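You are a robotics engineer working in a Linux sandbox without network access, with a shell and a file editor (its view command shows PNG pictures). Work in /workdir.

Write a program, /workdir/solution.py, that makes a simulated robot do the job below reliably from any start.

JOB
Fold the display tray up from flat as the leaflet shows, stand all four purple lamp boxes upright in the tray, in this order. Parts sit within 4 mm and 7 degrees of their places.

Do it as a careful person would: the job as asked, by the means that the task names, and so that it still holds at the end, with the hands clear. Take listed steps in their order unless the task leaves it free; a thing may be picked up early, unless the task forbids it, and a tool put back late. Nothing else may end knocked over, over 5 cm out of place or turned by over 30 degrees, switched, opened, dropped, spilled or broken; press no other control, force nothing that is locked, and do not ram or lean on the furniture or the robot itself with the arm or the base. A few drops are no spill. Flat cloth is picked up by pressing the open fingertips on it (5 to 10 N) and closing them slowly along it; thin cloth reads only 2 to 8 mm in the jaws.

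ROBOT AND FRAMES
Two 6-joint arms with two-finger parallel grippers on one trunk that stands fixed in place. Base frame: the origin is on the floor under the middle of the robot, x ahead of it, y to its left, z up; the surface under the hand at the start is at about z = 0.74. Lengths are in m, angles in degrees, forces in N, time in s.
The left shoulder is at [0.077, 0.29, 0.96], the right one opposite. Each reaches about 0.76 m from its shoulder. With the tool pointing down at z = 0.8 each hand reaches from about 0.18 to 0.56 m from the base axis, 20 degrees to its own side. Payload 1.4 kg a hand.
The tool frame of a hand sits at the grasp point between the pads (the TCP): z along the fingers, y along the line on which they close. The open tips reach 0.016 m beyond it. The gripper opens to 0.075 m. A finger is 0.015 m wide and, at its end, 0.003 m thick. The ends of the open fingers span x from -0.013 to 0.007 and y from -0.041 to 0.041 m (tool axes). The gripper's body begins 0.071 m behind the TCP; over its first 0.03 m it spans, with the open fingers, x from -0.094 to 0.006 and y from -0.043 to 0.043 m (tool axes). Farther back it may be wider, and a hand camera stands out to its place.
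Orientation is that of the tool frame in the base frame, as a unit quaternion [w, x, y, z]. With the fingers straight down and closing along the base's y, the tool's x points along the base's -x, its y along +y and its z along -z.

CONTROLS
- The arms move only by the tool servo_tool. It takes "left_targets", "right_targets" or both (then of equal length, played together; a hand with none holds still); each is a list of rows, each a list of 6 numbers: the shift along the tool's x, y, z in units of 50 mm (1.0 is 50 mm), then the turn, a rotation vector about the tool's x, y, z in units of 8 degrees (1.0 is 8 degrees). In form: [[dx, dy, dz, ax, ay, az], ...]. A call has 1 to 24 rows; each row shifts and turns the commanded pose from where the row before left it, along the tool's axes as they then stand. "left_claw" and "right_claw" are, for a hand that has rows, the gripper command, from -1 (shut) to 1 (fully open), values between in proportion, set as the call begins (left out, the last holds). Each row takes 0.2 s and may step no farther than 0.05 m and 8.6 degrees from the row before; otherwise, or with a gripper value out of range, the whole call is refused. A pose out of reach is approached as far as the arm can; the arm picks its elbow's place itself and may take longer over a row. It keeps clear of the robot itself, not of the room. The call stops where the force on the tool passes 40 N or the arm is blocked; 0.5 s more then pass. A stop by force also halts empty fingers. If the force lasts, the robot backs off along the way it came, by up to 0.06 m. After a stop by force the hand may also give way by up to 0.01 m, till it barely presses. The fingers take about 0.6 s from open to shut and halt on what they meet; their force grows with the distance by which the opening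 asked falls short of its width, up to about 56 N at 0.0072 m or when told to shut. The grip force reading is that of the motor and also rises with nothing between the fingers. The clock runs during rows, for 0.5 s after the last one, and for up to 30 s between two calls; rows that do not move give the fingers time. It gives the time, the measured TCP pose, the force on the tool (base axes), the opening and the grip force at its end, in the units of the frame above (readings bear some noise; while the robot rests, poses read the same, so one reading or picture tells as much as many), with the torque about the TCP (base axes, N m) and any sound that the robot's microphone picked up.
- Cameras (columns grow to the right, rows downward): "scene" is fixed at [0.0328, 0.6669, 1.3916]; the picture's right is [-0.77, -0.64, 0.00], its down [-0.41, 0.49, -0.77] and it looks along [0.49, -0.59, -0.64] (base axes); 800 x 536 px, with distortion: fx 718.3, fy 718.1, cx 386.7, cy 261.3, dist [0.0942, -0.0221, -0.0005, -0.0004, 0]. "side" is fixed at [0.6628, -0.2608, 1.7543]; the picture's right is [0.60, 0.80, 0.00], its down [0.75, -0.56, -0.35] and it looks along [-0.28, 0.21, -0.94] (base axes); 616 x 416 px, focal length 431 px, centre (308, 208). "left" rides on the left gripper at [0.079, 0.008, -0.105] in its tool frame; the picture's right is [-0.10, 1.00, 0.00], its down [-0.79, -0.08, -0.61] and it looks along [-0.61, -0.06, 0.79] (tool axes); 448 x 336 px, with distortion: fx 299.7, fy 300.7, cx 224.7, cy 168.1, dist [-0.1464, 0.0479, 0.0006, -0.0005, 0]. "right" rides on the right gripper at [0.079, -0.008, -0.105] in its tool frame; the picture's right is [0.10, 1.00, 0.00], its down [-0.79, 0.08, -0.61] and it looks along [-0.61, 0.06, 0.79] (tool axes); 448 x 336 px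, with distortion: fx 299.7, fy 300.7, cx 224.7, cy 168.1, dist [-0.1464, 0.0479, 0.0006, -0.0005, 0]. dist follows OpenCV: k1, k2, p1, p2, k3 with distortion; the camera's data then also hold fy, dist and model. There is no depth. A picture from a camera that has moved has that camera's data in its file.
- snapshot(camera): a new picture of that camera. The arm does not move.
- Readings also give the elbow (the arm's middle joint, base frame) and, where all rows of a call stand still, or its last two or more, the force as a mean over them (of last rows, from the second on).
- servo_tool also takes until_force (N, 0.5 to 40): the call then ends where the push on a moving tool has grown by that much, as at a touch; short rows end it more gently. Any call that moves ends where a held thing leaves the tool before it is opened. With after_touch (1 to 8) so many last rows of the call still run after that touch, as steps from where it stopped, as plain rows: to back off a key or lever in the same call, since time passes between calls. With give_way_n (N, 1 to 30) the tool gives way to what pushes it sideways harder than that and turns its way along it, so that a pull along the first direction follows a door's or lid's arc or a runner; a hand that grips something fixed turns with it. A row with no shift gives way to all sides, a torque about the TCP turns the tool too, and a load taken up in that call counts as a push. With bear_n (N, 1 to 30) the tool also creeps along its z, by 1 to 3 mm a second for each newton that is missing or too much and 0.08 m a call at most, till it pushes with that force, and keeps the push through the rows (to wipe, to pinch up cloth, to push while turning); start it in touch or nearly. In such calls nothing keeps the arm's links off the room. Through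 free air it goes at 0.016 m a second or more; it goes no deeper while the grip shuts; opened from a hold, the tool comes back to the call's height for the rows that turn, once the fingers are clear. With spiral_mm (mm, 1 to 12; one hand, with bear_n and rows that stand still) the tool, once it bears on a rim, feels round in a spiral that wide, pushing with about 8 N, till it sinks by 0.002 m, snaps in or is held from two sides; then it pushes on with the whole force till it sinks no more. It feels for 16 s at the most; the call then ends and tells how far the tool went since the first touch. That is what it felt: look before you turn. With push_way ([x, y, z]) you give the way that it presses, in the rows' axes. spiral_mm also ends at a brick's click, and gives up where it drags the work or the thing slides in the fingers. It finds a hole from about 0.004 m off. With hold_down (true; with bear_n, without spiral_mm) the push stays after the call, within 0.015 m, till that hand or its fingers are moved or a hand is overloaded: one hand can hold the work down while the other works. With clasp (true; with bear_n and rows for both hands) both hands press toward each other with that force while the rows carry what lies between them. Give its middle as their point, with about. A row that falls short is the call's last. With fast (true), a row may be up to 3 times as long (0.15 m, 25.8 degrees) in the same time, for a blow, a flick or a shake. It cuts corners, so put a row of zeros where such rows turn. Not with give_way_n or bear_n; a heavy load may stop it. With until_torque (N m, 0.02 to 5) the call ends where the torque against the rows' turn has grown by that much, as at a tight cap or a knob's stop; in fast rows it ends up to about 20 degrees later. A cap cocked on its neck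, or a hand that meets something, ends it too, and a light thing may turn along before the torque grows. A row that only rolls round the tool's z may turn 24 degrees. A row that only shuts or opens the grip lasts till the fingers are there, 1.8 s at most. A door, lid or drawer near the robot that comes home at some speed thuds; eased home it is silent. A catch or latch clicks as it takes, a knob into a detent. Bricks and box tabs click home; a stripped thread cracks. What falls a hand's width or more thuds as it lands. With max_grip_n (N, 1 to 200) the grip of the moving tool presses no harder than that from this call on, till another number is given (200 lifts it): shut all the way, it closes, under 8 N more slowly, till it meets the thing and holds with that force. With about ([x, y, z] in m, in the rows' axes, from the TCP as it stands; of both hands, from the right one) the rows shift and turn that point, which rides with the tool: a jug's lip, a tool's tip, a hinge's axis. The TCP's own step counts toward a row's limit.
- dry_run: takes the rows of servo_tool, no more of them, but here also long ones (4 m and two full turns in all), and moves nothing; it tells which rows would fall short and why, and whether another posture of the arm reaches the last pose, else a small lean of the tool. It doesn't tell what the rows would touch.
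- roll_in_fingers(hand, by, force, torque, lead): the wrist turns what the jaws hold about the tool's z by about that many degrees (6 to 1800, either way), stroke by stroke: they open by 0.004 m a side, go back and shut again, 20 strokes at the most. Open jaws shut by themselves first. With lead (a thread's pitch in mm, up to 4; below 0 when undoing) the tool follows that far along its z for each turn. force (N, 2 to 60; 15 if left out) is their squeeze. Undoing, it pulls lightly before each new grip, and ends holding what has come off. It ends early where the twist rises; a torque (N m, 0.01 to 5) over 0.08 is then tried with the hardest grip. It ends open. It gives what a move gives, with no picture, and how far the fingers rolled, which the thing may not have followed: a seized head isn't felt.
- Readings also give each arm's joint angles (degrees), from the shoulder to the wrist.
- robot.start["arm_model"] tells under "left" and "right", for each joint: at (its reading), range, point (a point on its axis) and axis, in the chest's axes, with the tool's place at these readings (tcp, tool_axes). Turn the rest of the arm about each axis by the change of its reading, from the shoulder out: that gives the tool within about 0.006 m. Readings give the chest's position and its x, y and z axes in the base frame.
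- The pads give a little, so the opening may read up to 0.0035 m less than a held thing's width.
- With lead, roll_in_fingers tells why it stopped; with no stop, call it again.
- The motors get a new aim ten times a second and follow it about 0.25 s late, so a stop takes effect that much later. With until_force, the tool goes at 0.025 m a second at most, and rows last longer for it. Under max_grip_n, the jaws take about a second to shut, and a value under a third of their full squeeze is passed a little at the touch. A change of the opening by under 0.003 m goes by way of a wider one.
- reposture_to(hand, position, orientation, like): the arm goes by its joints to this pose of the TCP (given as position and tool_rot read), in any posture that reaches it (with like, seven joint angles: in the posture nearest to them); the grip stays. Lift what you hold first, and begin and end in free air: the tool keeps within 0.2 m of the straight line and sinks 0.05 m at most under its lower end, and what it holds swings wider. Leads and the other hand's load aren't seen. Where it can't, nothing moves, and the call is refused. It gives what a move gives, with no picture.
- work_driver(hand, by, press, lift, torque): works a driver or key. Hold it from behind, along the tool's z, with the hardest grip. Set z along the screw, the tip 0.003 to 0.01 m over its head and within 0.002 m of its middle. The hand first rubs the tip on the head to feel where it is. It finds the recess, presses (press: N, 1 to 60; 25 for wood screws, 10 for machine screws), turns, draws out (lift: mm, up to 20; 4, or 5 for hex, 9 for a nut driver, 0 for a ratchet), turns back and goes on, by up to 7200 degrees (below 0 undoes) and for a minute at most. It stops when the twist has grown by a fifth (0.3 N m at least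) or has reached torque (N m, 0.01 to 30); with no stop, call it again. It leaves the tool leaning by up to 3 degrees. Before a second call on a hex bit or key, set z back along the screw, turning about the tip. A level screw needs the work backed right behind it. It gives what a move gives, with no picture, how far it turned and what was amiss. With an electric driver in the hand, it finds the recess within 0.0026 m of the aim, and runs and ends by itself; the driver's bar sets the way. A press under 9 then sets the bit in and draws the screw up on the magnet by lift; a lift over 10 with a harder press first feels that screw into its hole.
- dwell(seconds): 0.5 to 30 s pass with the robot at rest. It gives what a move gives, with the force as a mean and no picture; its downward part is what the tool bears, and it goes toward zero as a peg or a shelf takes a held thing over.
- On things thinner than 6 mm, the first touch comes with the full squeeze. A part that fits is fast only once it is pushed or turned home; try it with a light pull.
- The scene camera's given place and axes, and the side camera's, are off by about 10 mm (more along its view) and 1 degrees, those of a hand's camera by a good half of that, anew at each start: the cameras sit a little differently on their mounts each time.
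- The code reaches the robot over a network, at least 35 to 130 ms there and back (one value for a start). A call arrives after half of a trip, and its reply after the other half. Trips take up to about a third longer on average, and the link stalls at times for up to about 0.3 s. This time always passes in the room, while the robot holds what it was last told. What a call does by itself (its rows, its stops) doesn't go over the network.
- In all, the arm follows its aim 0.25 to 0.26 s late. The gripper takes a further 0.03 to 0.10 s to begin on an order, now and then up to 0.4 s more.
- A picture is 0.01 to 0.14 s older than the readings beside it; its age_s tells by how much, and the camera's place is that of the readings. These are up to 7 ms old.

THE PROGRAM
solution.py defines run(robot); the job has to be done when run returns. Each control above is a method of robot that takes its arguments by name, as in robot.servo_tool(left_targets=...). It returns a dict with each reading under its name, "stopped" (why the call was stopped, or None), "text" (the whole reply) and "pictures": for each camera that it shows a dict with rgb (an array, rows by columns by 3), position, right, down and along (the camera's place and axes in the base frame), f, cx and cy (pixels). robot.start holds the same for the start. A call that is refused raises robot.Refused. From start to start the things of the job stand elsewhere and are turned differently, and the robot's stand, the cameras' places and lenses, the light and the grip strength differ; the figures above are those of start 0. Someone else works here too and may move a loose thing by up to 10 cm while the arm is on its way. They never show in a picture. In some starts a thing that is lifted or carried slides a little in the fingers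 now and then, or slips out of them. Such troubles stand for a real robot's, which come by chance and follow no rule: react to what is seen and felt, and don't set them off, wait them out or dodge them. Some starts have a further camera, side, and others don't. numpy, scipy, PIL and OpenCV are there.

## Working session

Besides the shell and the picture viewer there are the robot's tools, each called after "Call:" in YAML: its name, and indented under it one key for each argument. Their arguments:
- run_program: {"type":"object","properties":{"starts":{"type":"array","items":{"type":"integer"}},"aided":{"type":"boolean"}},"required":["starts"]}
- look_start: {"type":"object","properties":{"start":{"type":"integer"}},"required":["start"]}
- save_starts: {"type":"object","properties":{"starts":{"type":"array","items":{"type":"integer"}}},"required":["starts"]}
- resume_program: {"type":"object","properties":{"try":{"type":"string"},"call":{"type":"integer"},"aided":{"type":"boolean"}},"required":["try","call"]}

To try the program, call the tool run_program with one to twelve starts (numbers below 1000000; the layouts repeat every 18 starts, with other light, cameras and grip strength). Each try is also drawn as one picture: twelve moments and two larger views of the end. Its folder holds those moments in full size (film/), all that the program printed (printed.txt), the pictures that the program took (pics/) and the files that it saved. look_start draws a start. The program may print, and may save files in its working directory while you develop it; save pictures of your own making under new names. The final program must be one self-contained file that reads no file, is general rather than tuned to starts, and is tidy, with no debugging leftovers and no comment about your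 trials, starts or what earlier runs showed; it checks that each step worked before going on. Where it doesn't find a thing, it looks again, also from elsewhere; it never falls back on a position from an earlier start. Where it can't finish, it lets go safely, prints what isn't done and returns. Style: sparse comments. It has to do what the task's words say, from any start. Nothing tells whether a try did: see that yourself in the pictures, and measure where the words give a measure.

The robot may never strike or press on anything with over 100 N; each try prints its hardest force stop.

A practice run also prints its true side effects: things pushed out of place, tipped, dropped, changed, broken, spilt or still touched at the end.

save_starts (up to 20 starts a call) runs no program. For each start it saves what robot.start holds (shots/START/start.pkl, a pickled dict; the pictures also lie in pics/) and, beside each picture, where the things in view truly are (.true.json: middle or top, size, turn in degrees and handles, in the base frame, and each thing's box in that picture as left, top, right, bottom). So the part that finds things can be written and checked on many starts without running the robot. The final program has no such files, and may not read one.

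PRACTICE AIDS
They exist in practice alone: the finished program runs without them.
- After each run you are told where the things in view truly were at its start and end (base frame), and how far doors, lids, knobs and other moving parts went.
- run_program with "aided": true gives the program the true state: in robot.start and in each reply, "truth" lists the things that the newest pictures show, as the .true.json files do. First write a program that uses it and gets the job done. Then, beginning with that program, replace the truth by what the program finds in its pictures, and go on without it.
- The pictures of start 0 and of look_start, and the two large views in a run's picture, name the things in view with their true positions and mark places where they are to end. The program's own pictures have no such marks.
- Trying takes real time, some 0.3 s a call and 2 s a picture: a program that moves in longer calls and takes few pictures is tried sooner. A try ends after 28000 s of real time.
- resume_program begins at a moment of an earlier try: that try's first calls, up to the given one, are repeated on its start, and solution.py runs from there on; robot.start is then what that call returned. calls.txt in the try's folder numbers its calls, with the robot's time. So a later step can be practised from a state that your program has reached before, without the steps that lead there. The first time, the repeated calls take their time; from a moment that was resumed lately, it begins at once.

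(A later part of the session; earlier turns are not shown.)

View /workdir/tmp/leaf.png

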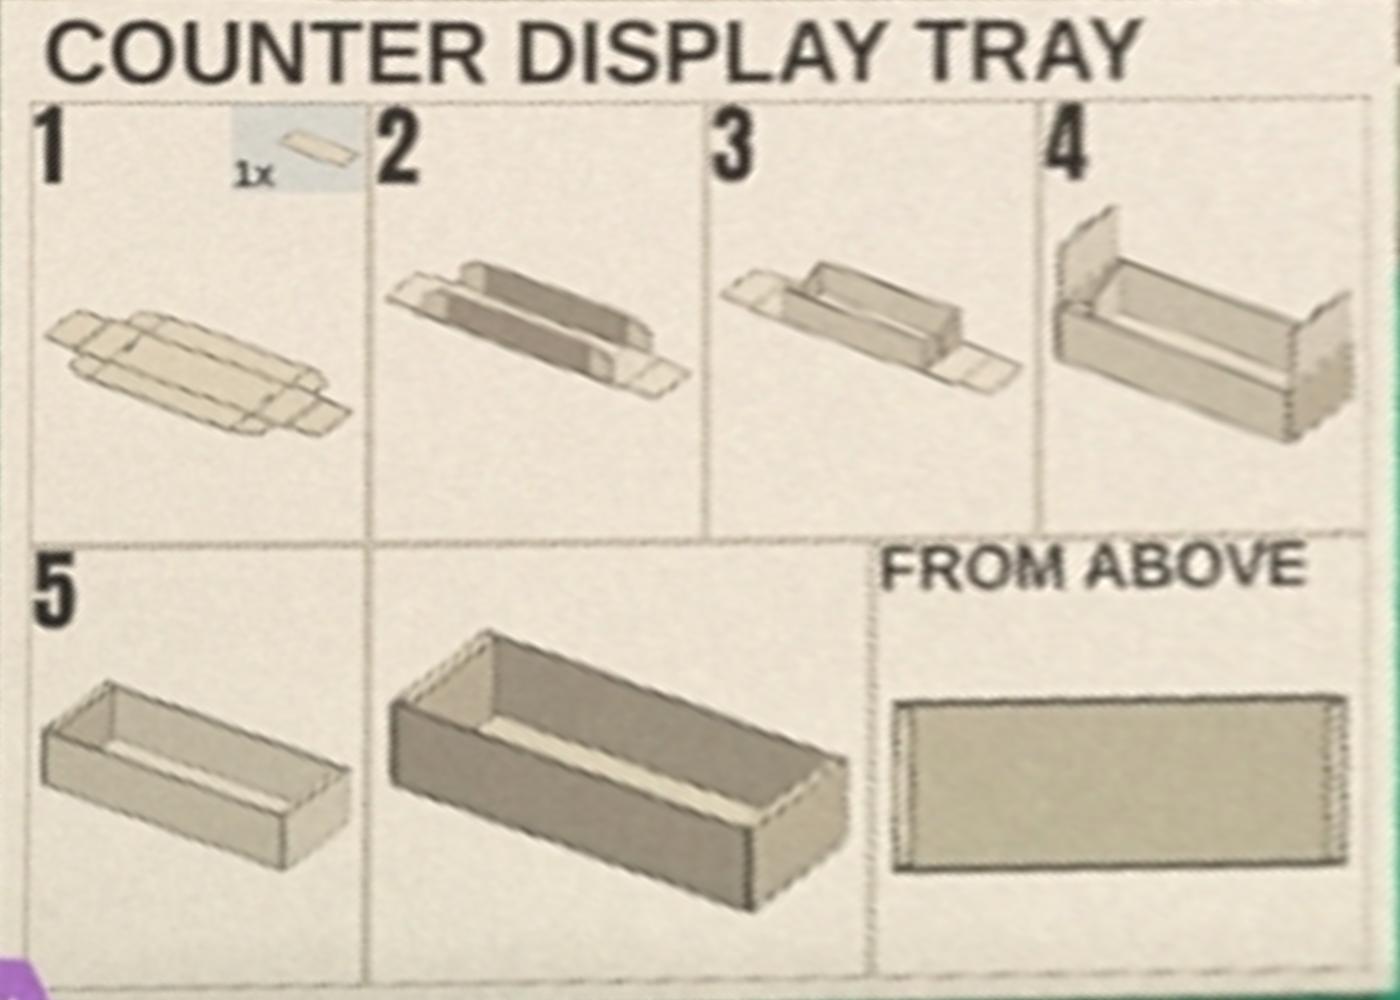

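View /workdir/tmp/m1.png

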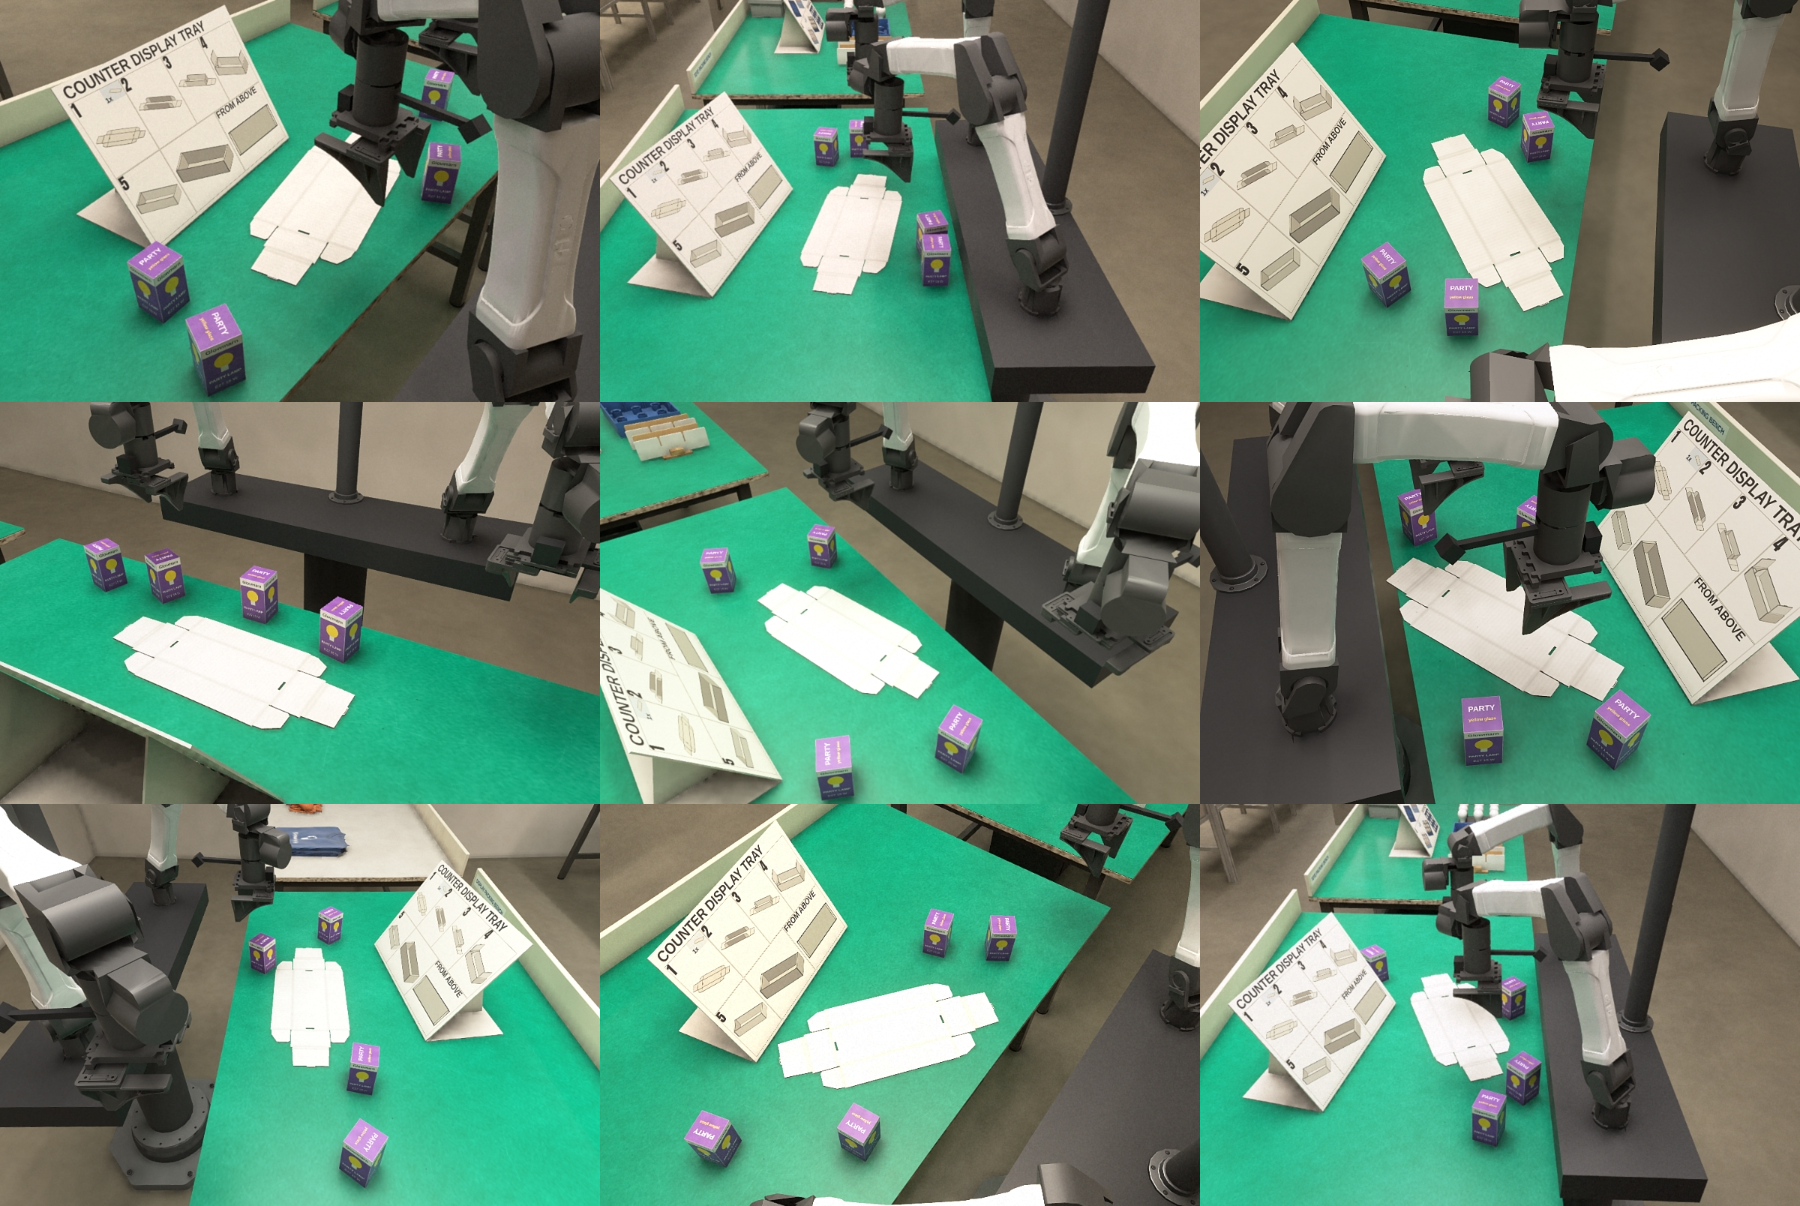

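View /workdir/tmp/m2.png

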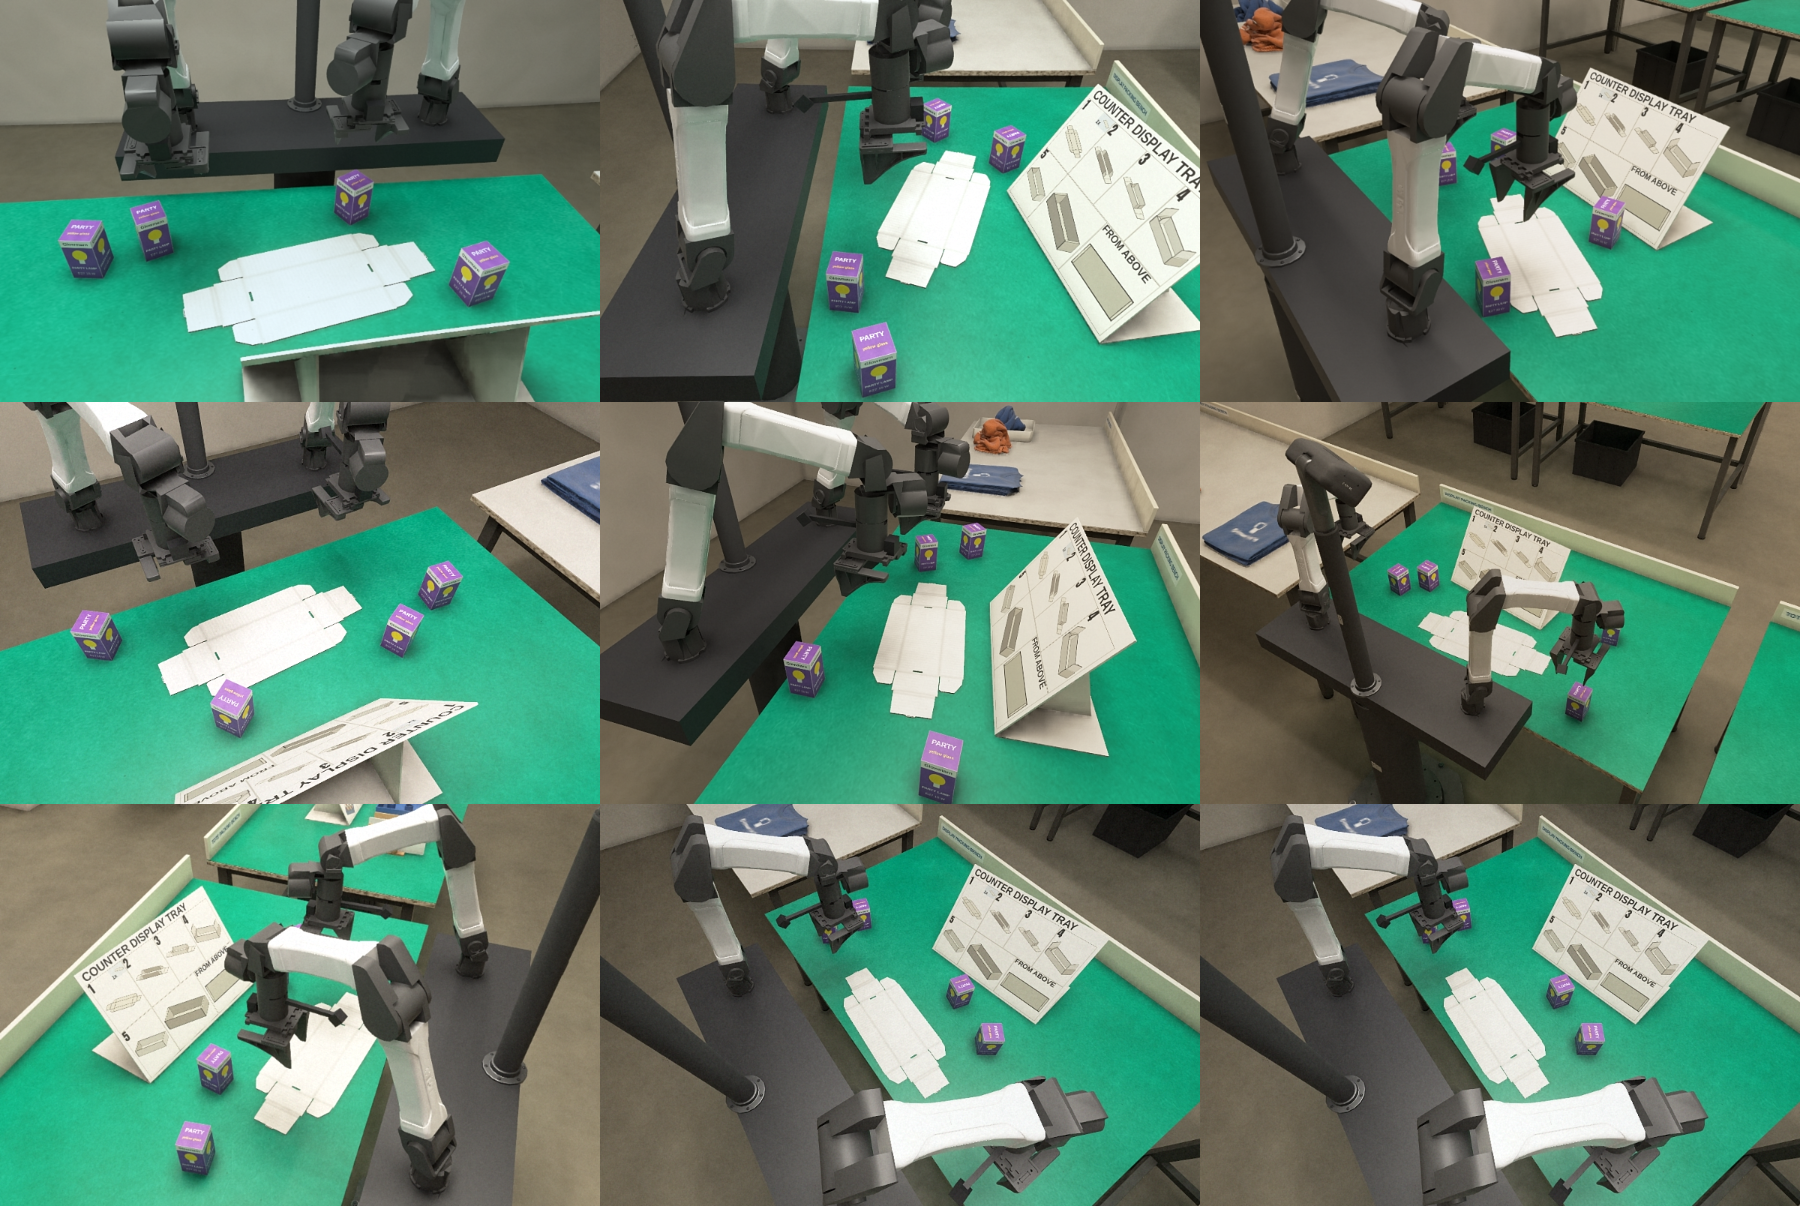

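```bash
mkdir -p /workdir/dev && cd /workdir/dev && cat > lib0.py <<'E'
import numpy as np, cv2, pickle, time
from scipy.spatial.transform import Rotation as Rot
np.set_printoptions(precision=4, suppress=True, linewidth=160)
def q2R(q): return Rot.from_quat([q[1],q[2],q[3],q[0]]).as_matrix()
def rv(v): return Rot.from_rotvec(np.radians(v)).as_matrix()
def ang(R): return np.degrees(Rot.from_matrix(R).as_rotvec())
DOWN=np.diag([-1.,1,-1])
def down(yaw): return rv([0,0,yaw])@DOWN
class Bot:
    def __init__(s,robot):
        s.r=robot; s.last=robot.start; s.cmd={h:s.pose(h) for h in('left','right')}; s.truth=robot.start.get('truth')
    def pose(s,h): return np.array(s.last[h+'_position'],float),q2R(s.last[h+'_tool_rot'])
    def rows(s,h,way,step=.04,turn=8):
        p,R=s.cmd[h]; out=[]
        for P,Q in way:
            P=np.array(P,float); w=ang(R.T@Q)
            n=max(1,int(np.ceil(max(np.linalg.norm(P-p)/step,np.linalg.norm(w)/turn))))
            d=(P-p)/n
            for i in range(n):
                out.append([*(R.T@d/.05),*(w/n/8)]); R=R@rv(w/n); p=p+d
        return out,(p,R)
    def go(s,step=.04,turn=8,claw={},kw={},**ways):
        rows={}
        for h,w in ways.items():
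            if isinstance(w,tuple): w=[w]
            rows[h],s.cmd[h]=s.rows(h,w,step,turn)
        n=max(map(len,rows.values()))
        for h in rows: rows[h]+=[[0]*6]*(n-len(rows[h]))
        for i in range(0,n,24):
            a={h+'_targets':[[float(x) for x in r] for r in rows[h][i:i+24]] for h in rows}
            a.update({h+'_claw':c for h,c in claw.items()})
            s.last=s.r.servo_tool(**a,**kw)
            if s.last['stopped']:
                print('  STOP',s.last['stopped'])
                for h in rows: s.cmd[h]=s.pose(h)
                break
        return s.last
    def show(s,h,tag=''):
        p,R=s.pose(h); P,Q=s.cmd[h]
        print(tag,h,'t',s.last['t'],'p',p,'err',(p-P)*1000,'rot',ang(R@Q.T).round(1),'F',s.last[h+'_wrist_force'],'w',s.last[h+'_grip_width'])
    def snap(s,c):
        r=s.r.snapshot(camera=c); s.truth=r.get('truth',s.truth); return r
    def angles(s,c='scene'):
        s.snap(c)
        t=s.truth['things'] if isinstance(s.truth,dict) else s.truth
        print('   ',{''.join(w[0] for w in x['name'].split()[2:]):x['now'] for x in t if 'now' in x},[(x['centre'],x['yaw'],x['tilt']) for x in t if x['name']=='display tray'])
E
cat > e1.py <<'E'
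def run(robot):
    b=Bot(robot)
    print(robot.start.keys()); print(type(robot.start['truth']))
    print([a for a in dir(robot) if not a.startswith('_')])
    for i in range(3):
        r=b.go(left=b.cmd['left'],right=b.cmd['right']); b.show('left'); b.show('right')
    print(r.keys(), r['pictures'].keys()); print(r['text'])
    b.go(left=([.36,.10,.90],down(-20)),right=([.36,-.15,.90],down(20)));b.show('left'); b.show('right')
    for i in range(2):
        r=b.go(left=b.cmd['left'],right=b.cmd['right']); b.show('left'); b.show('right')
    r=b.snap('left'); print(r.keys(), r['text']); b.snap('right')
    b.go(left=([.40,.10,.80],down(0)),right=([.45,-.17,.80],down(0)));b.show('left'); b.show('right')
    b.snap('left'); b.snap('right');b.snap('scene')
    b.go(left=([.40,.10,.80],down(0)),right=([.45,-.17,.80],down(0)),claw=dict(left=-1,right=-1));b.show('left'); b.show('right')
    b.go(left=b.cmd['left'],right=b.cmd['right']); b.show('left'); b.show('right')
    b.snap('left'); b.snap('right')
    # view the right hand with the left camera
    Rl=down(-90)@rv([0,-35,0])
    print(Rl)
    b.go(left=([.40,.05,.86],rv([-50,0,0])@down(-90)),right=([.45,-.17,.85],down(0)),claw=dict(left=1));b.show('left'); b.show('right')
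    b.snap('left');b.snap('scene')
    b.go(right=([.45,-.17,.85],down(90)));b.show('right')
    b.snap('left');b.snap('scene')
    b.go(right=([.45,-.17,.85],down(90)),claw=dict(right=1));b.go(right=b.cmd['right'])
    b.snap('left');b.snap('scene')
    print(robot.dry_run(right_targets=[[-6,0,0,0,0,0],[0,6,0,0,0,0]]))
E
cat lib0.py e1.py > ../solution.py
```

```text
(no output)
```

Call:
run_program:
  starts: [10]
  aided: true

```text
start 10: the program ran to its end; ended at 18 s after 27 calls; force stops 0; side effects: none; picture: runs/002_start10/film.png
truly, at the start (base frame, m): display tray middle [0.446, -0.045, 0.741], turned -79.0 degrees; purple lamp box middle [0.259, 0.069, 0.788], turned 120.0 degrees; purple lamp box middle [0.492, 0.241, 0.788], turned 106.0 degrees; purple lamp box middle [0.327, -0.347, 0.788], turned 111.0 degrees; purple lamp box middle [0.366, -0.457, 0.788], turned 82.0 degrees; display tray left front ear middle [0.348, 0.08, 0.741], turned to 0.0 degrees (shut 90.0, open 0.0); display tray right front ear middle [0.404, -0.199, 0.741], turned to 0.0 degrees (shut 90.0, open 0.0); display tray right inner wall middle [0.488, -0.253, 0.741], turned to -0.0 degrees (shut 90.0, open 0.0); display tray right wall top middle [0.482, -0.224, 0.741], turned to -0.0 degrees (shut 90.0, open 0.0); display tray right outer wall middle [0.476, -0.195, 0.741], turned to 0.0 degrees (shut 90.0, open 0.0); display tray left outer wall middle [0.416, 0.104, 0.741], turned to 0.0 degrees (shut 90.0, open 0.0); display tray front wall middle [0.374, -0.06, 0.741], turned to -0.0 degrees (shut 90.0, open 0.0); display tray left wall top middle [0.41, 0.133, 0.741], turned to -0.0 degrees (shut 90.0, open 0.0); display tray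 left inner wall middle [0.404, 0.162, 0.741], turned to -0.0 degrees (shut 90.0, open 0.0); display tray right back ear middle [0.544, -0.171, 0.741], turned to 0.0 degrees (shut 90.0, open 0.0); display tray left back ear middle [0.488, 0.108, 0.741], turned to 0.0 degrees (shut 90.0, open 0.0)
truly, at the end (base frame, m): display tray middle [0.446, -0.045, 0.741], turned -79.0 degrees; purple lamp box middle [0.259, 0.069, 0.788], turned 120.0 degrees; purple lamp box middle [0.492, 0.241, 0.788], turned 106.0 degrees; purple lamp box middle [0.327, -0.347, 0.788], turned 111.0 degrees; purple lamp box middle [0.366, -0.457, 0.788], turned 82.0 degrees; display tray right outer wall middle [0.476, -0.195, 0.741], turned to 0.0 degrees (shut 90.0, open 0.0); display tray right front ear middle [0.404, -0.199, 0.741], turned to 0.0 degrees (shut 90.0, open 0.0); display tray right wall top middle [0.482, -0.224, 0.741], turned to -0.0 degrees (shut 90.0, open 0.0); display tray left outer wall middle [0.416, 0.104, 0.741], turned to 0.0 degrees (shut 90.0, open 0.0); display tray left front ear middle [0.348, 0.08, 0.741], turned to 0.0 degrees (shut 90.0, open 0.0); display tray right inner wall middle [0.488, -0.253, 0.741], turned to -0.0 degrees (shut 90.0, open 0.0); display tray right back ear middle [0.544, -0.171, 0.741], turned to 0.0 degrees (shut 90.0, open 0.0); display tray left wall top middle [0.41, 0.133, 0.741], turned to -0.0 degrees (shut 90.0, open 0.0); display tray left back ear middle [0.488, 0.108, 0.741], turned to 0.0 degrees (shut 90.0, open 0.0); display tray left inner wall middle [0.404, 0.162, 0.741], turned to -0.0 degrees (shut 90.0, open 0.0); display tray front wall middle [0.374, -0.06, 0.741], turned to -0.0 degrees (shut 90.0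, open 0.0)
truly, parts that move: display tray left front ear turns from 90 (shut) to 0 (open) degrees: 0 at the start, 0 to 0 on the way, 0 at the end; display tray right front ear turns from 90 (shut) to 0 (open) degrees: 0 at the start, 0 to 0 on the way, 0 at the end; display tray right inner wall turns from 90 (shut) to 0 (open) degrees: -0 at the start, -0 to -0 on the way, -0 at the end; display tray right wall top turns from 90 (shut) to 0 (open) degrees: -0 at the start, -0 to -0 on the way, -0 at the end; display tray right outer wall turns from 90 (shut) to 0 (open) degrees: 0 at the start, 0 to 0 on the way, 0 at the end; display tray left outer wall turns from 90 (shut) to 0 (open) degrees: 0 at the start, 0 to 0 on the way, 0 at the end; display tray front wall turns from 90 (shut) to 0 (open) degrees: -0 at the start, -0 to -0 on the way, -0 at the end; display tray left wall top turns from 90 (shut) to 0 (open) degrees: -0 at the start, -0 to -0 on the way, -0 at the end
, 'foot_top_z': [0.74, 0.837]}, {'name': 'purple lamp box', 'centre': [0.366, -0.457, 0.788], 'size': [0.054, 0.054, 0.097], 'yaw': 82.0, 'tilt': 0, 'foot_top_z': [0.74, 0.837]}, {'name': 'display tray right outer wall', 'centre': [0.476, -0.195, 0.741], 'moves': 'turns', 'axis': [-0.98, -0.2, 0.0], 'pivot': [0.471, -0.169, 0.741], 'now': 0.0, 'shut_open': [90.0, 0.0]}, {'name': 'display tray right front ear', 'centre': [0.404, -0.199, 0.741], 'handles': [[0.411, -0.213, 0.741]], 'moves': 'turns', 'axis': [-0.98, -0.2, 0.0], 'pivot': [0.398, -0.18, 0.741], 'now': 0.0, 'shut_open': [90.0, 0.0]}, {'name': 'display tray right wall top', 'centre': [0.482, -0.224, 0.741], 'moves': 'turns', 'axis': [-0.98, -0.2, 0.0], 'pivot': [0.482, -0.221, 0.741], 'now': -0.0, 'shut_open': [90.0, 0.0]}, {'name':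 'display tray left outer wall', 'centre': [0.416, 0.104, 0.741], 'moves': 'turns', 'axis': [0.98, 0.2, 0.0], 'pivot': [0.421, 0.078, 0.741], 'now': 0.0, 'shut_open': [90.0, 0.0]}, {'name': 'display tray left front ear', 'centre': [0.348, 0.08, 0.741], 'handles': [[0.348, 0.095, 0.741]], 'moves': 'turns', 'axis': [0.98, 0.2, 0.0], 'pivot': [0.349, 0.06, 0.741], 'now': 0.0, 'shut_open': [90.0, 0.0]}, {'name': 'display tray right inner wall', 'centre': [0.488, -0.253, 0.741], 'handles': [[0.492, -0.271, 0.741]], 'moves': 'turns', 'axis': [-0.98, -0.2, 0.0], 'pivot': [0.483, -0.227, 0.741], 'now': -0.0, 'shut_open': [90.0, 0.0]}, {'name': 'display tray right back ear', 'centre': [0.544, -0.171, 0.741], 'handles': [[0.544, -0.186, 0.741]], 'moves': 'turns', 'axis': [-0.98, -0.2, 0.0], 'pivot': [0.543, -0.151, 0.741], 'now': 0.0, 'shut_open': [90.0, 0.0]}, {'name': 'display tray left wall top', 'centre': [0.41, 0.133, 0.741], 'moves': 'turns', 'axis': [0.98, 0.2, 0.0], 'pivot': [0.41, 0.13, 0.741], 'now': -0.0, 'shut_open': [90.0, 0.0]}, {'name': 'display tray left back ear', 'centre': [0.488, 0.108, 0.741], 'handles': [[0.481, 0.122, 0.741]], 'moves': 'turns', 'axis': [0.98, 0.2, 0.0], 'pivot': [0.494, 0.089, 0.741], 'now': 0.0, 'shut_open': [90.0, 0.0]}, {'name': 'display tray left inner wall', 'centre': [0.404, 0.162, 0.741], 'handles': [[0.4, 0.18, 0.741]], 'moves': 'turns', 'axis': [0.98, 0.2, 0.0], 'pivot': [0.409, 0.136, 0.741], 'now': -0.0, 'shut_open': [90.0, 0.0]}, {'name': 'display tray front wall', 'centre': [0.374, -0.06, 0.741], 'moves': 'turns', 'axis': [-0.2, 0.98, 0.0], 'pivot': [0.4, -0.055, 0.741], 'now': -0.0, 'shut_open': [90.0, 0.0]}], 'pictures': {}}
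```

```bash
cd /workdir/runs/002_start10; ls . pics film; cut -c1-400 printed.txt; head -5 calls.txt | cut -c1-300
```

```text
.:
calls.txt
film
film.png
pics
printed.txt
solution.py

film:
00_0s.png
01_5s.png
02_5s.png
03_7s.png
04_13s.png
05_13s.png
06_13s.png
07_13s.png
08_16s.png
09_18s.png
10_18s.png
11_18s.png

pics:
000_left.json
000_left.png
000_right.json
000_right.png
000_scene.json
000_scene.png
000_side.json
000_side.png
008_left.json
008_left.png
009_right.json
009_right.png
011_left.json
011_left.png
012_right.json
012_right.png
013_scene.json
013_scene.png
016_left.json
016_left.png
017_right.json
017_right.png
020_left.json
020_left.png
021_scene.json
021_scene.png
023_left.json
023_left.png
024_scene.json
024_scene.png
027_left.json
027_left.png
028_scene.json
028_scene.png
dict_keys(['stopped', 'text', 't', 'left_position', 'left_tool_rot', 'left_wrist_force', 'left_moment', 'left_grip_width', 'left_gripper_force', 'left_joint angles', 'left_elbow', 'right_position', 'right_tool_rot', 'right_wrist_force', 'right_moment', 'right_grip_width', 'right_gripper_force', 'right_joint angles', 'right_elbow', 'chest position', 'chest axes', 'truth', 'pictures', 'arm_model'])
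<class 'list'>
['Refused', 'start']
 left t 0.8 p [0.2673 0.0557 0.9527] err [0.1 0.1 0. ] rot [0. 0. 0.] F [-0.2, -0.3, -0.1] w 0.0751
 right t 0.8 p [ 0.3504 -0.2757  0.9528] err [ 0.1 -0.1  0. ] rot [0. 0. 0.] F [0.3, -1.1, 0.7] w 0.0751
 left t 1.6 p [0.2673 0.0557 0.9527] err [0.1 0.1 0. ] rot [0. 0. 0.] F [1.3, -0.1, 0.3] w 0.0751
 right t 1.6 p [ 0.3504 -0.2757  0.9528] err [ 0.1 -0.1  0. ] rot [0. 0. 0.] F [1.1, 0.1, 0.3] w 0.0751
 left t 2.4 p [0.2673 0.0557 0.9527] err [0.1 0.1 0. ] rot [0. 0. 0.] F [-0.7, 0.0, 0.0] w 0.0751
 right t 2.4 p [ 0.3504 -0.2757  0.9528] err [ 0.1 -0.1  0. ] rot [0. 0. 0.] F [-0.3, -0.7, -0.3] w 0.0751
dict_keys(['stopped', 'text', 't', 'left_position', 'left_tool_rot', 'left_wrist_force', 'left_mean force', 'left_moment', 'left_grip_width', 'left_gripper_force', 'left_joint angles', 'left_elbow', 'right_position', 'right_tool_rot', 'right_wrist_force', 'right_mean force', 'right_moment', 'right_grip_width', 'right_gripper_force', 'right_joint angles', 'right_elbow', "left joints allow a turn ab
t: 2.4
left_position: [0.2673, 0.0557, 0.9527]
left_tool_rot: [0.0, 0.002, 1.0, -0.004]
left_wrist_force: [-0.7, 0.0, 0.0]
left_mean force: [0.06, -0.25, -0.16]
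left_moment: [0.04, -0.01, -0.03]
left_grip_width: 0.0751
left_gripper_force: 0.0
left_joint angles: [44.0, 17.1, 0.0, 91.0, 71.5, 89.7, 43.9]
left_elbow: [0.13, 0.2322, 1.212]
right_position: [0.3504, -0.2757, 0.9528]
right_tool_rot: [0.002, 0.0, 1.0, 0.003]
right_wrist_force: [-0.3, -0.7, -0.3]
right_mean force: [0.18, -0.15, -0.02]
right_moment: [-0.02, 0.02, 0.0]
right_grip_width: 0.0751
right_gripper_force: 0.0
right_joint angles: [4.0, 13.9, 0.0, 95.2, 70.8, 89.7, 4.0]
right_elbow: [0.1429, -0.2938, 1.216]
left joints allow a turn about the tool's z of: [170.0, -70.0]
right joints allow a turn about the tool's z of: [120.0, -130.0]
chest position: [-0.0, -0.0001, 0.96]
chest axes: [[1.0, 0.0, 0.0], [0.0, 1.0, 0.0], [0.0, 0.0, 1.0]]
 left t 3.8 p [0.3584 0.1002 0.9002] err [-1.6  0.2  0.2] rot [-0.1  0.   0.3] F [0.0, -0.2, -0.5] w 0.0751
 right t 3.8 p [ 0.3596 -0.1532  0.9003] err [-0.4 -3.2  0.3] rot [ 0.2  0.2 -0.2] F [-0.6, -0.4, -0.1] w 0.0751
 left t 4.6 p [0.3584 0.1002 0.9002] err [-1.6  0.2  0.2] rot [-0.1  0.   0.3] F [-2.4, 1.5, -0.7] w 0.0751
 right t 4.6 p [ 0.3592 -0.1522  0.9005] err [-0.8 -2.2  0.5] rot [ 0.2  0.2 -0.1] F [-1.4, -0.5, -0.5] w 0.0751
 left t 5.4 p [0.3584 0.1002 0.9002] err [-1.6  0.2  0.2] rot [-0.1  0.   0.3] F [-3.2, 1.1, -0.2] w 0.0751
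 right t 5.4 p [ 0.3592 -0.1522  0.9005] err [-0.8 -2.2  0.5] rot [ 0.2  0.2 -0.1] F [-1.8, -1.7, -0.3] w 0.0751
dict_keys(['stopped', 'text', 'taken', 'truth', 'pictures']) taken
 left t 7.0 p [0.3983 0.1008 0.8024] err [-1.7  0.8  2.4] rot [ 0.1  0.2 -0.6] F [-2.9, 2.2, 0.0] w 0.0751
 right t 7.0 p [ 0.4479 -0.1689  0.8021] err [-2.1  1.1  2.1] rot [-0.2 -0.1  0.3] F [-5.9, -1.7, 1.9] w 0.0751
 left t 8.5 p [0.4006 0.0997 0.8017] err [ 0.6 -0.3  1.7] rot [ 0.  -0.2 -0.3] F [0.3, -0.4, 0.0] w 0.0
 right t 8.5 p [ 0.4483 -0.1698  0.8024] err [-1.7  0.2  2.4] rot [-0.1 -0.2  0.3] F [-2.1, 0.2, 0.3] w 0.0
 left t 9.3 p [0.4006 0.0997 0.8017] err [ 0.6 -0.3  1.7] rot [ 0.  -0.2 -0.3] F [0.7, -0.5, 0.4] w 0.0
 right t 9.3 p [ 0.4483 -0.1698  0.8024] err [-1.7  0.2  2.4] rot [-0.1 -0.2  0.3] F [-2.0, 0.3, 0.3] w 0.0
[[-0.      1.      0.    ]
 [ 0.8192  0.     -0.5736]
 [-0.5736  0.     -0.8192]]
 left t 12.7 p [0.3991 0.0488 0.8595] err [-0.9 -1.2 -0.5] rot [ 0.3 -0.   0.3] F [-1.1, 0.7, -0.6] w 0.0749
 right t 12.7 p [ 0.4484 -0.1705  0.845 ] err [-1.6 -0.5 -5. ] rot [-0.2  0.2  0.2] F [-0.9, 0.1, -0.8] w 0.0
 right t 15.8 p [ 0.4504 -0.1716  0.8473] err [ 0.4 -1.6 -2.7] rot [-0.1  0.2 -0.5] F [5.9, 1.8, -0.1] w 0.0
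{'stopped': None, 'text': 'right hand would fall short: row 1, 2 (row 1: the arm would meet the other arm; short by 0.145 m and 0.0 degrees; no clear posture reaches the last pose from here)', 'right hand would fall short': 'row 1, 2 (row 1: the arm would meet the other arm; short by 0.145 m and 0.0 degrees; no clear posture reaches the last pose from here)', 'truth': [{'name': 'display tray', 'ce
1 0.8 s servo_tool
2 1.6 s servo_tool
3 2.4 s servo_tool
4 3.8 s servo_tool
5 4.6 s servo_tool
```

View /workdir/runs/002_start10/film.png

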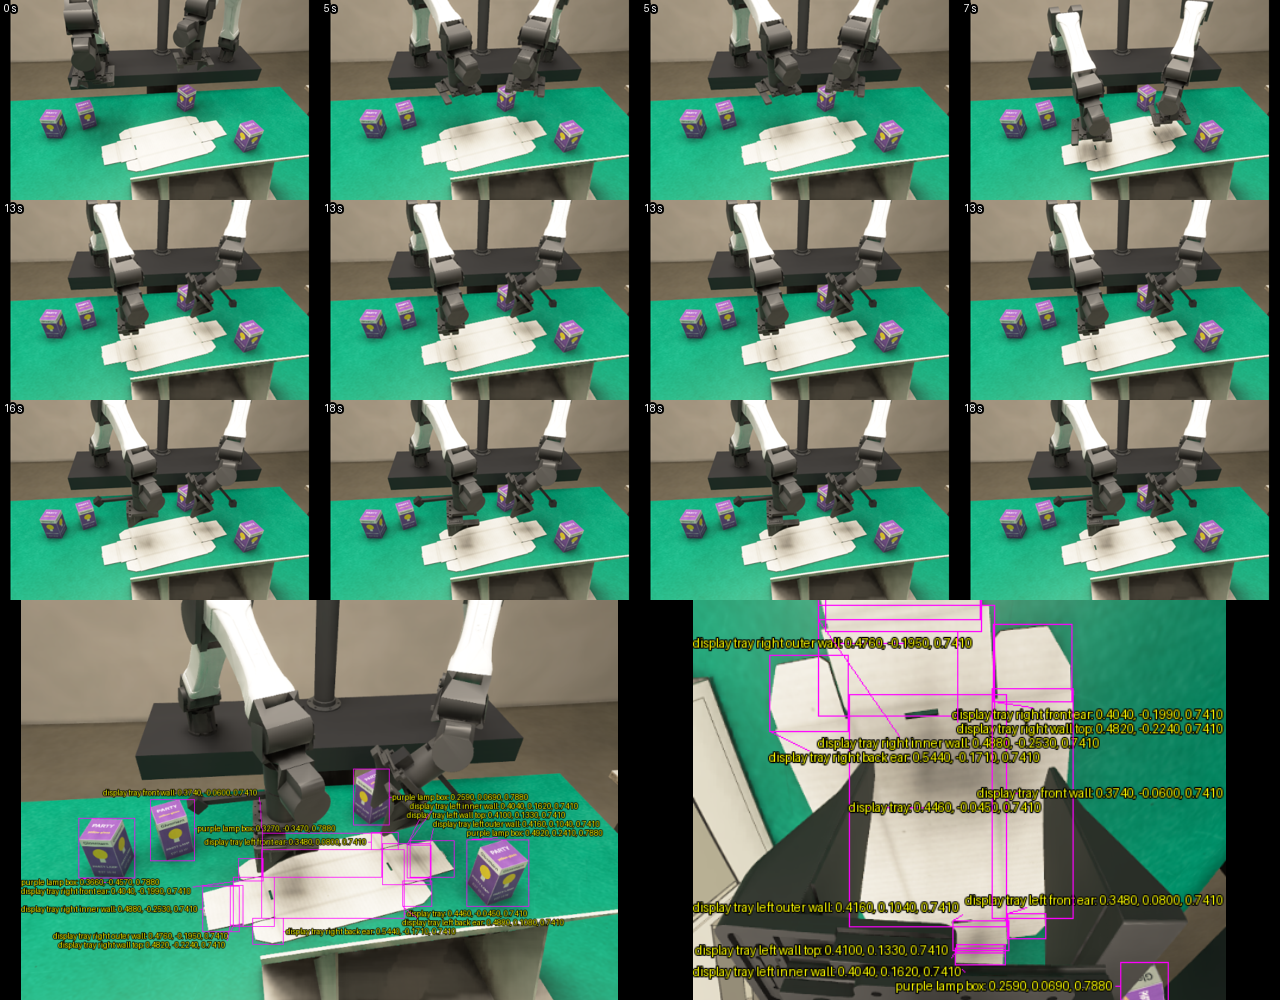

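```bash
cd /workdir/dev && cat > mont.py <<'E'
import sys,cv2,numpy as np,glob,os
# usage: mont.py out cols width files...
out,cols,w=sys.argv[1],int(sys.argv[2]),int(sys.argv[3])
ims=[]
for f in sys.argv[4:]:
    crop=None
    if ':' in f: f,c=f.split(':'); crop=list(map(int,c.split(',')))
    im=cv2.imread(f)
    if crop: im=im[crop[1]:crop[3],crop[0]:crop[2]]
    im=cv2.resize(im,(w,int(im.shape[0]*w/im.shape[1])),interpolation=cv2.INTER_CUBIC if w>im.shape[1] else cv2.INTER_AREA)
    cv2.putText(im,os.path.basename(f)[:-4],(4,14),0,.45,(0,255,255),1); ims.append(im)
h=max(i.shape[0] for i in ims)
ims=[np.pad(i,((0,h-i.shape[0]),(0,0),(0,0))) for i in ims]
while len(ims)%cols: ims.append(np.zeros_like(ims[0]))
cv2.imwrite(out,np.vstack([np.hstack(ims[i:i+cols]) for i in range(0,len(ims),cols)]))
E
cd ../runs/002_start10/pics; python3 ../../../dev/mont.py /workdir/tmp/a.png 3 560 008_left.png 011_left.png 012_right.png 016_left.png 017_right.png 020_left.png 023_left.png 027_left.png 028_scene.png:200,100,650,440
```

```text
(no output)
```

View /workdir/tmp/a.png

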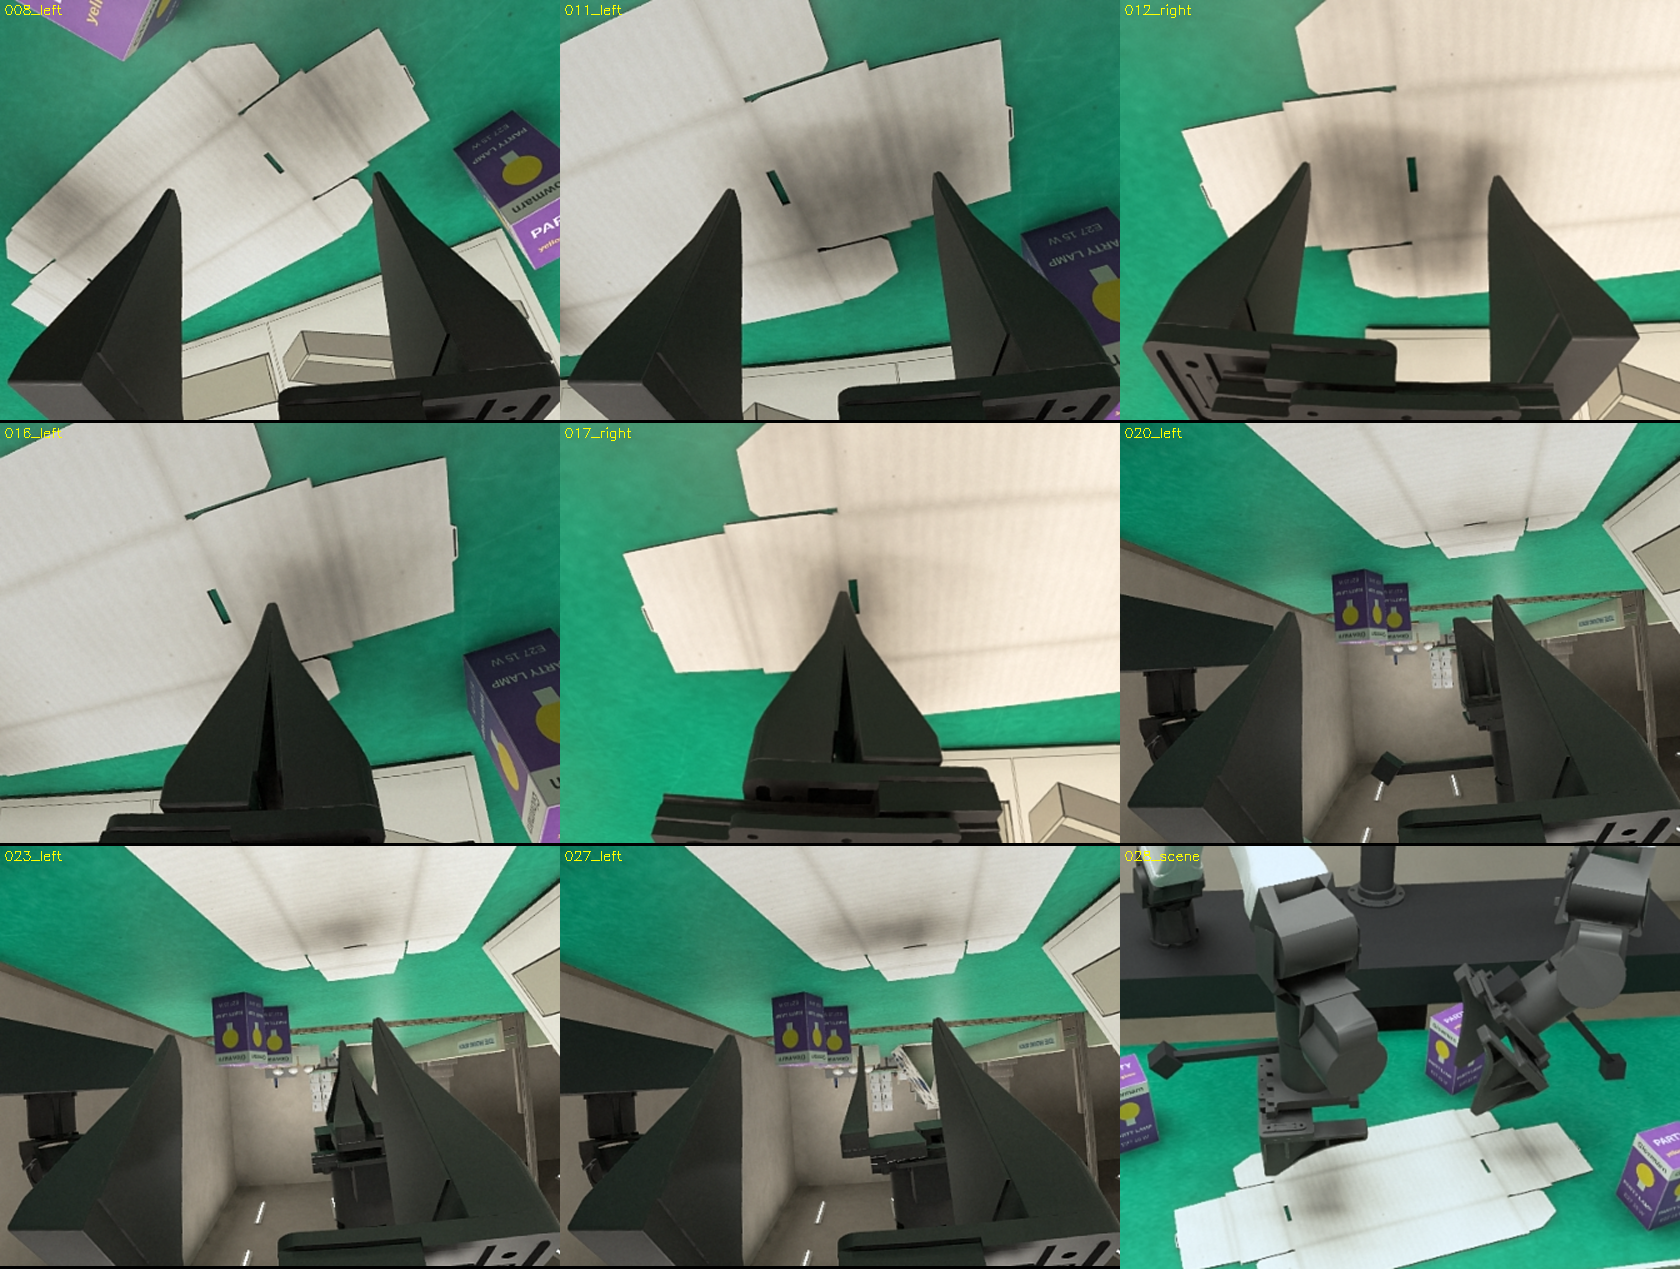

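```bash
cd /workdir; python3 - <<'E'
import cv2,numpy as np,pickle
from scipy.spatial.transform import Rotation as Rot
ims=[]
for i,h in [(0,'left'),(5,'right'),(11,'right'),(1,'left'),(16,'left'),(14,'right'),(9,'left'),(7,'left')]:
    d=pickle.load(open(f'shots/{i}/start.pkl','rb')); c=d['pictures']['scene']
    q=d[h+'_tool_rot']; R=Rot.from_quat([q[1],q[2],q[3],q[0]]).as_matrix()
    p=np.array(d[h+'_position'])+R@np.array([-.01,0,-.06])
    v=p-c['position']; z=v@c['along']; u=c['cx']+c['f']*(v@c['right'])/z; w=c['cy']+c['f']*(v@c['down'])/z
    s=c['f']*.12/z
    M=np.float32([[210/s,0,210-u*210/s],[0,210/s,210-w*210/s]])
    im=cv2.warpAffine(c['rgb'][...,::-1].copy(),M,(420,420),flags=cv2.INTER_CUBIC)
    im=(255*(im/255.)**.55).astype(np.uint8)
    ims.append(im)
cv2.imwrite('tmp/a.png',np.vstack([np.hstack(ims[:4]),np.hstack(ims[4:])]))
E
```

```text
(no output)
```

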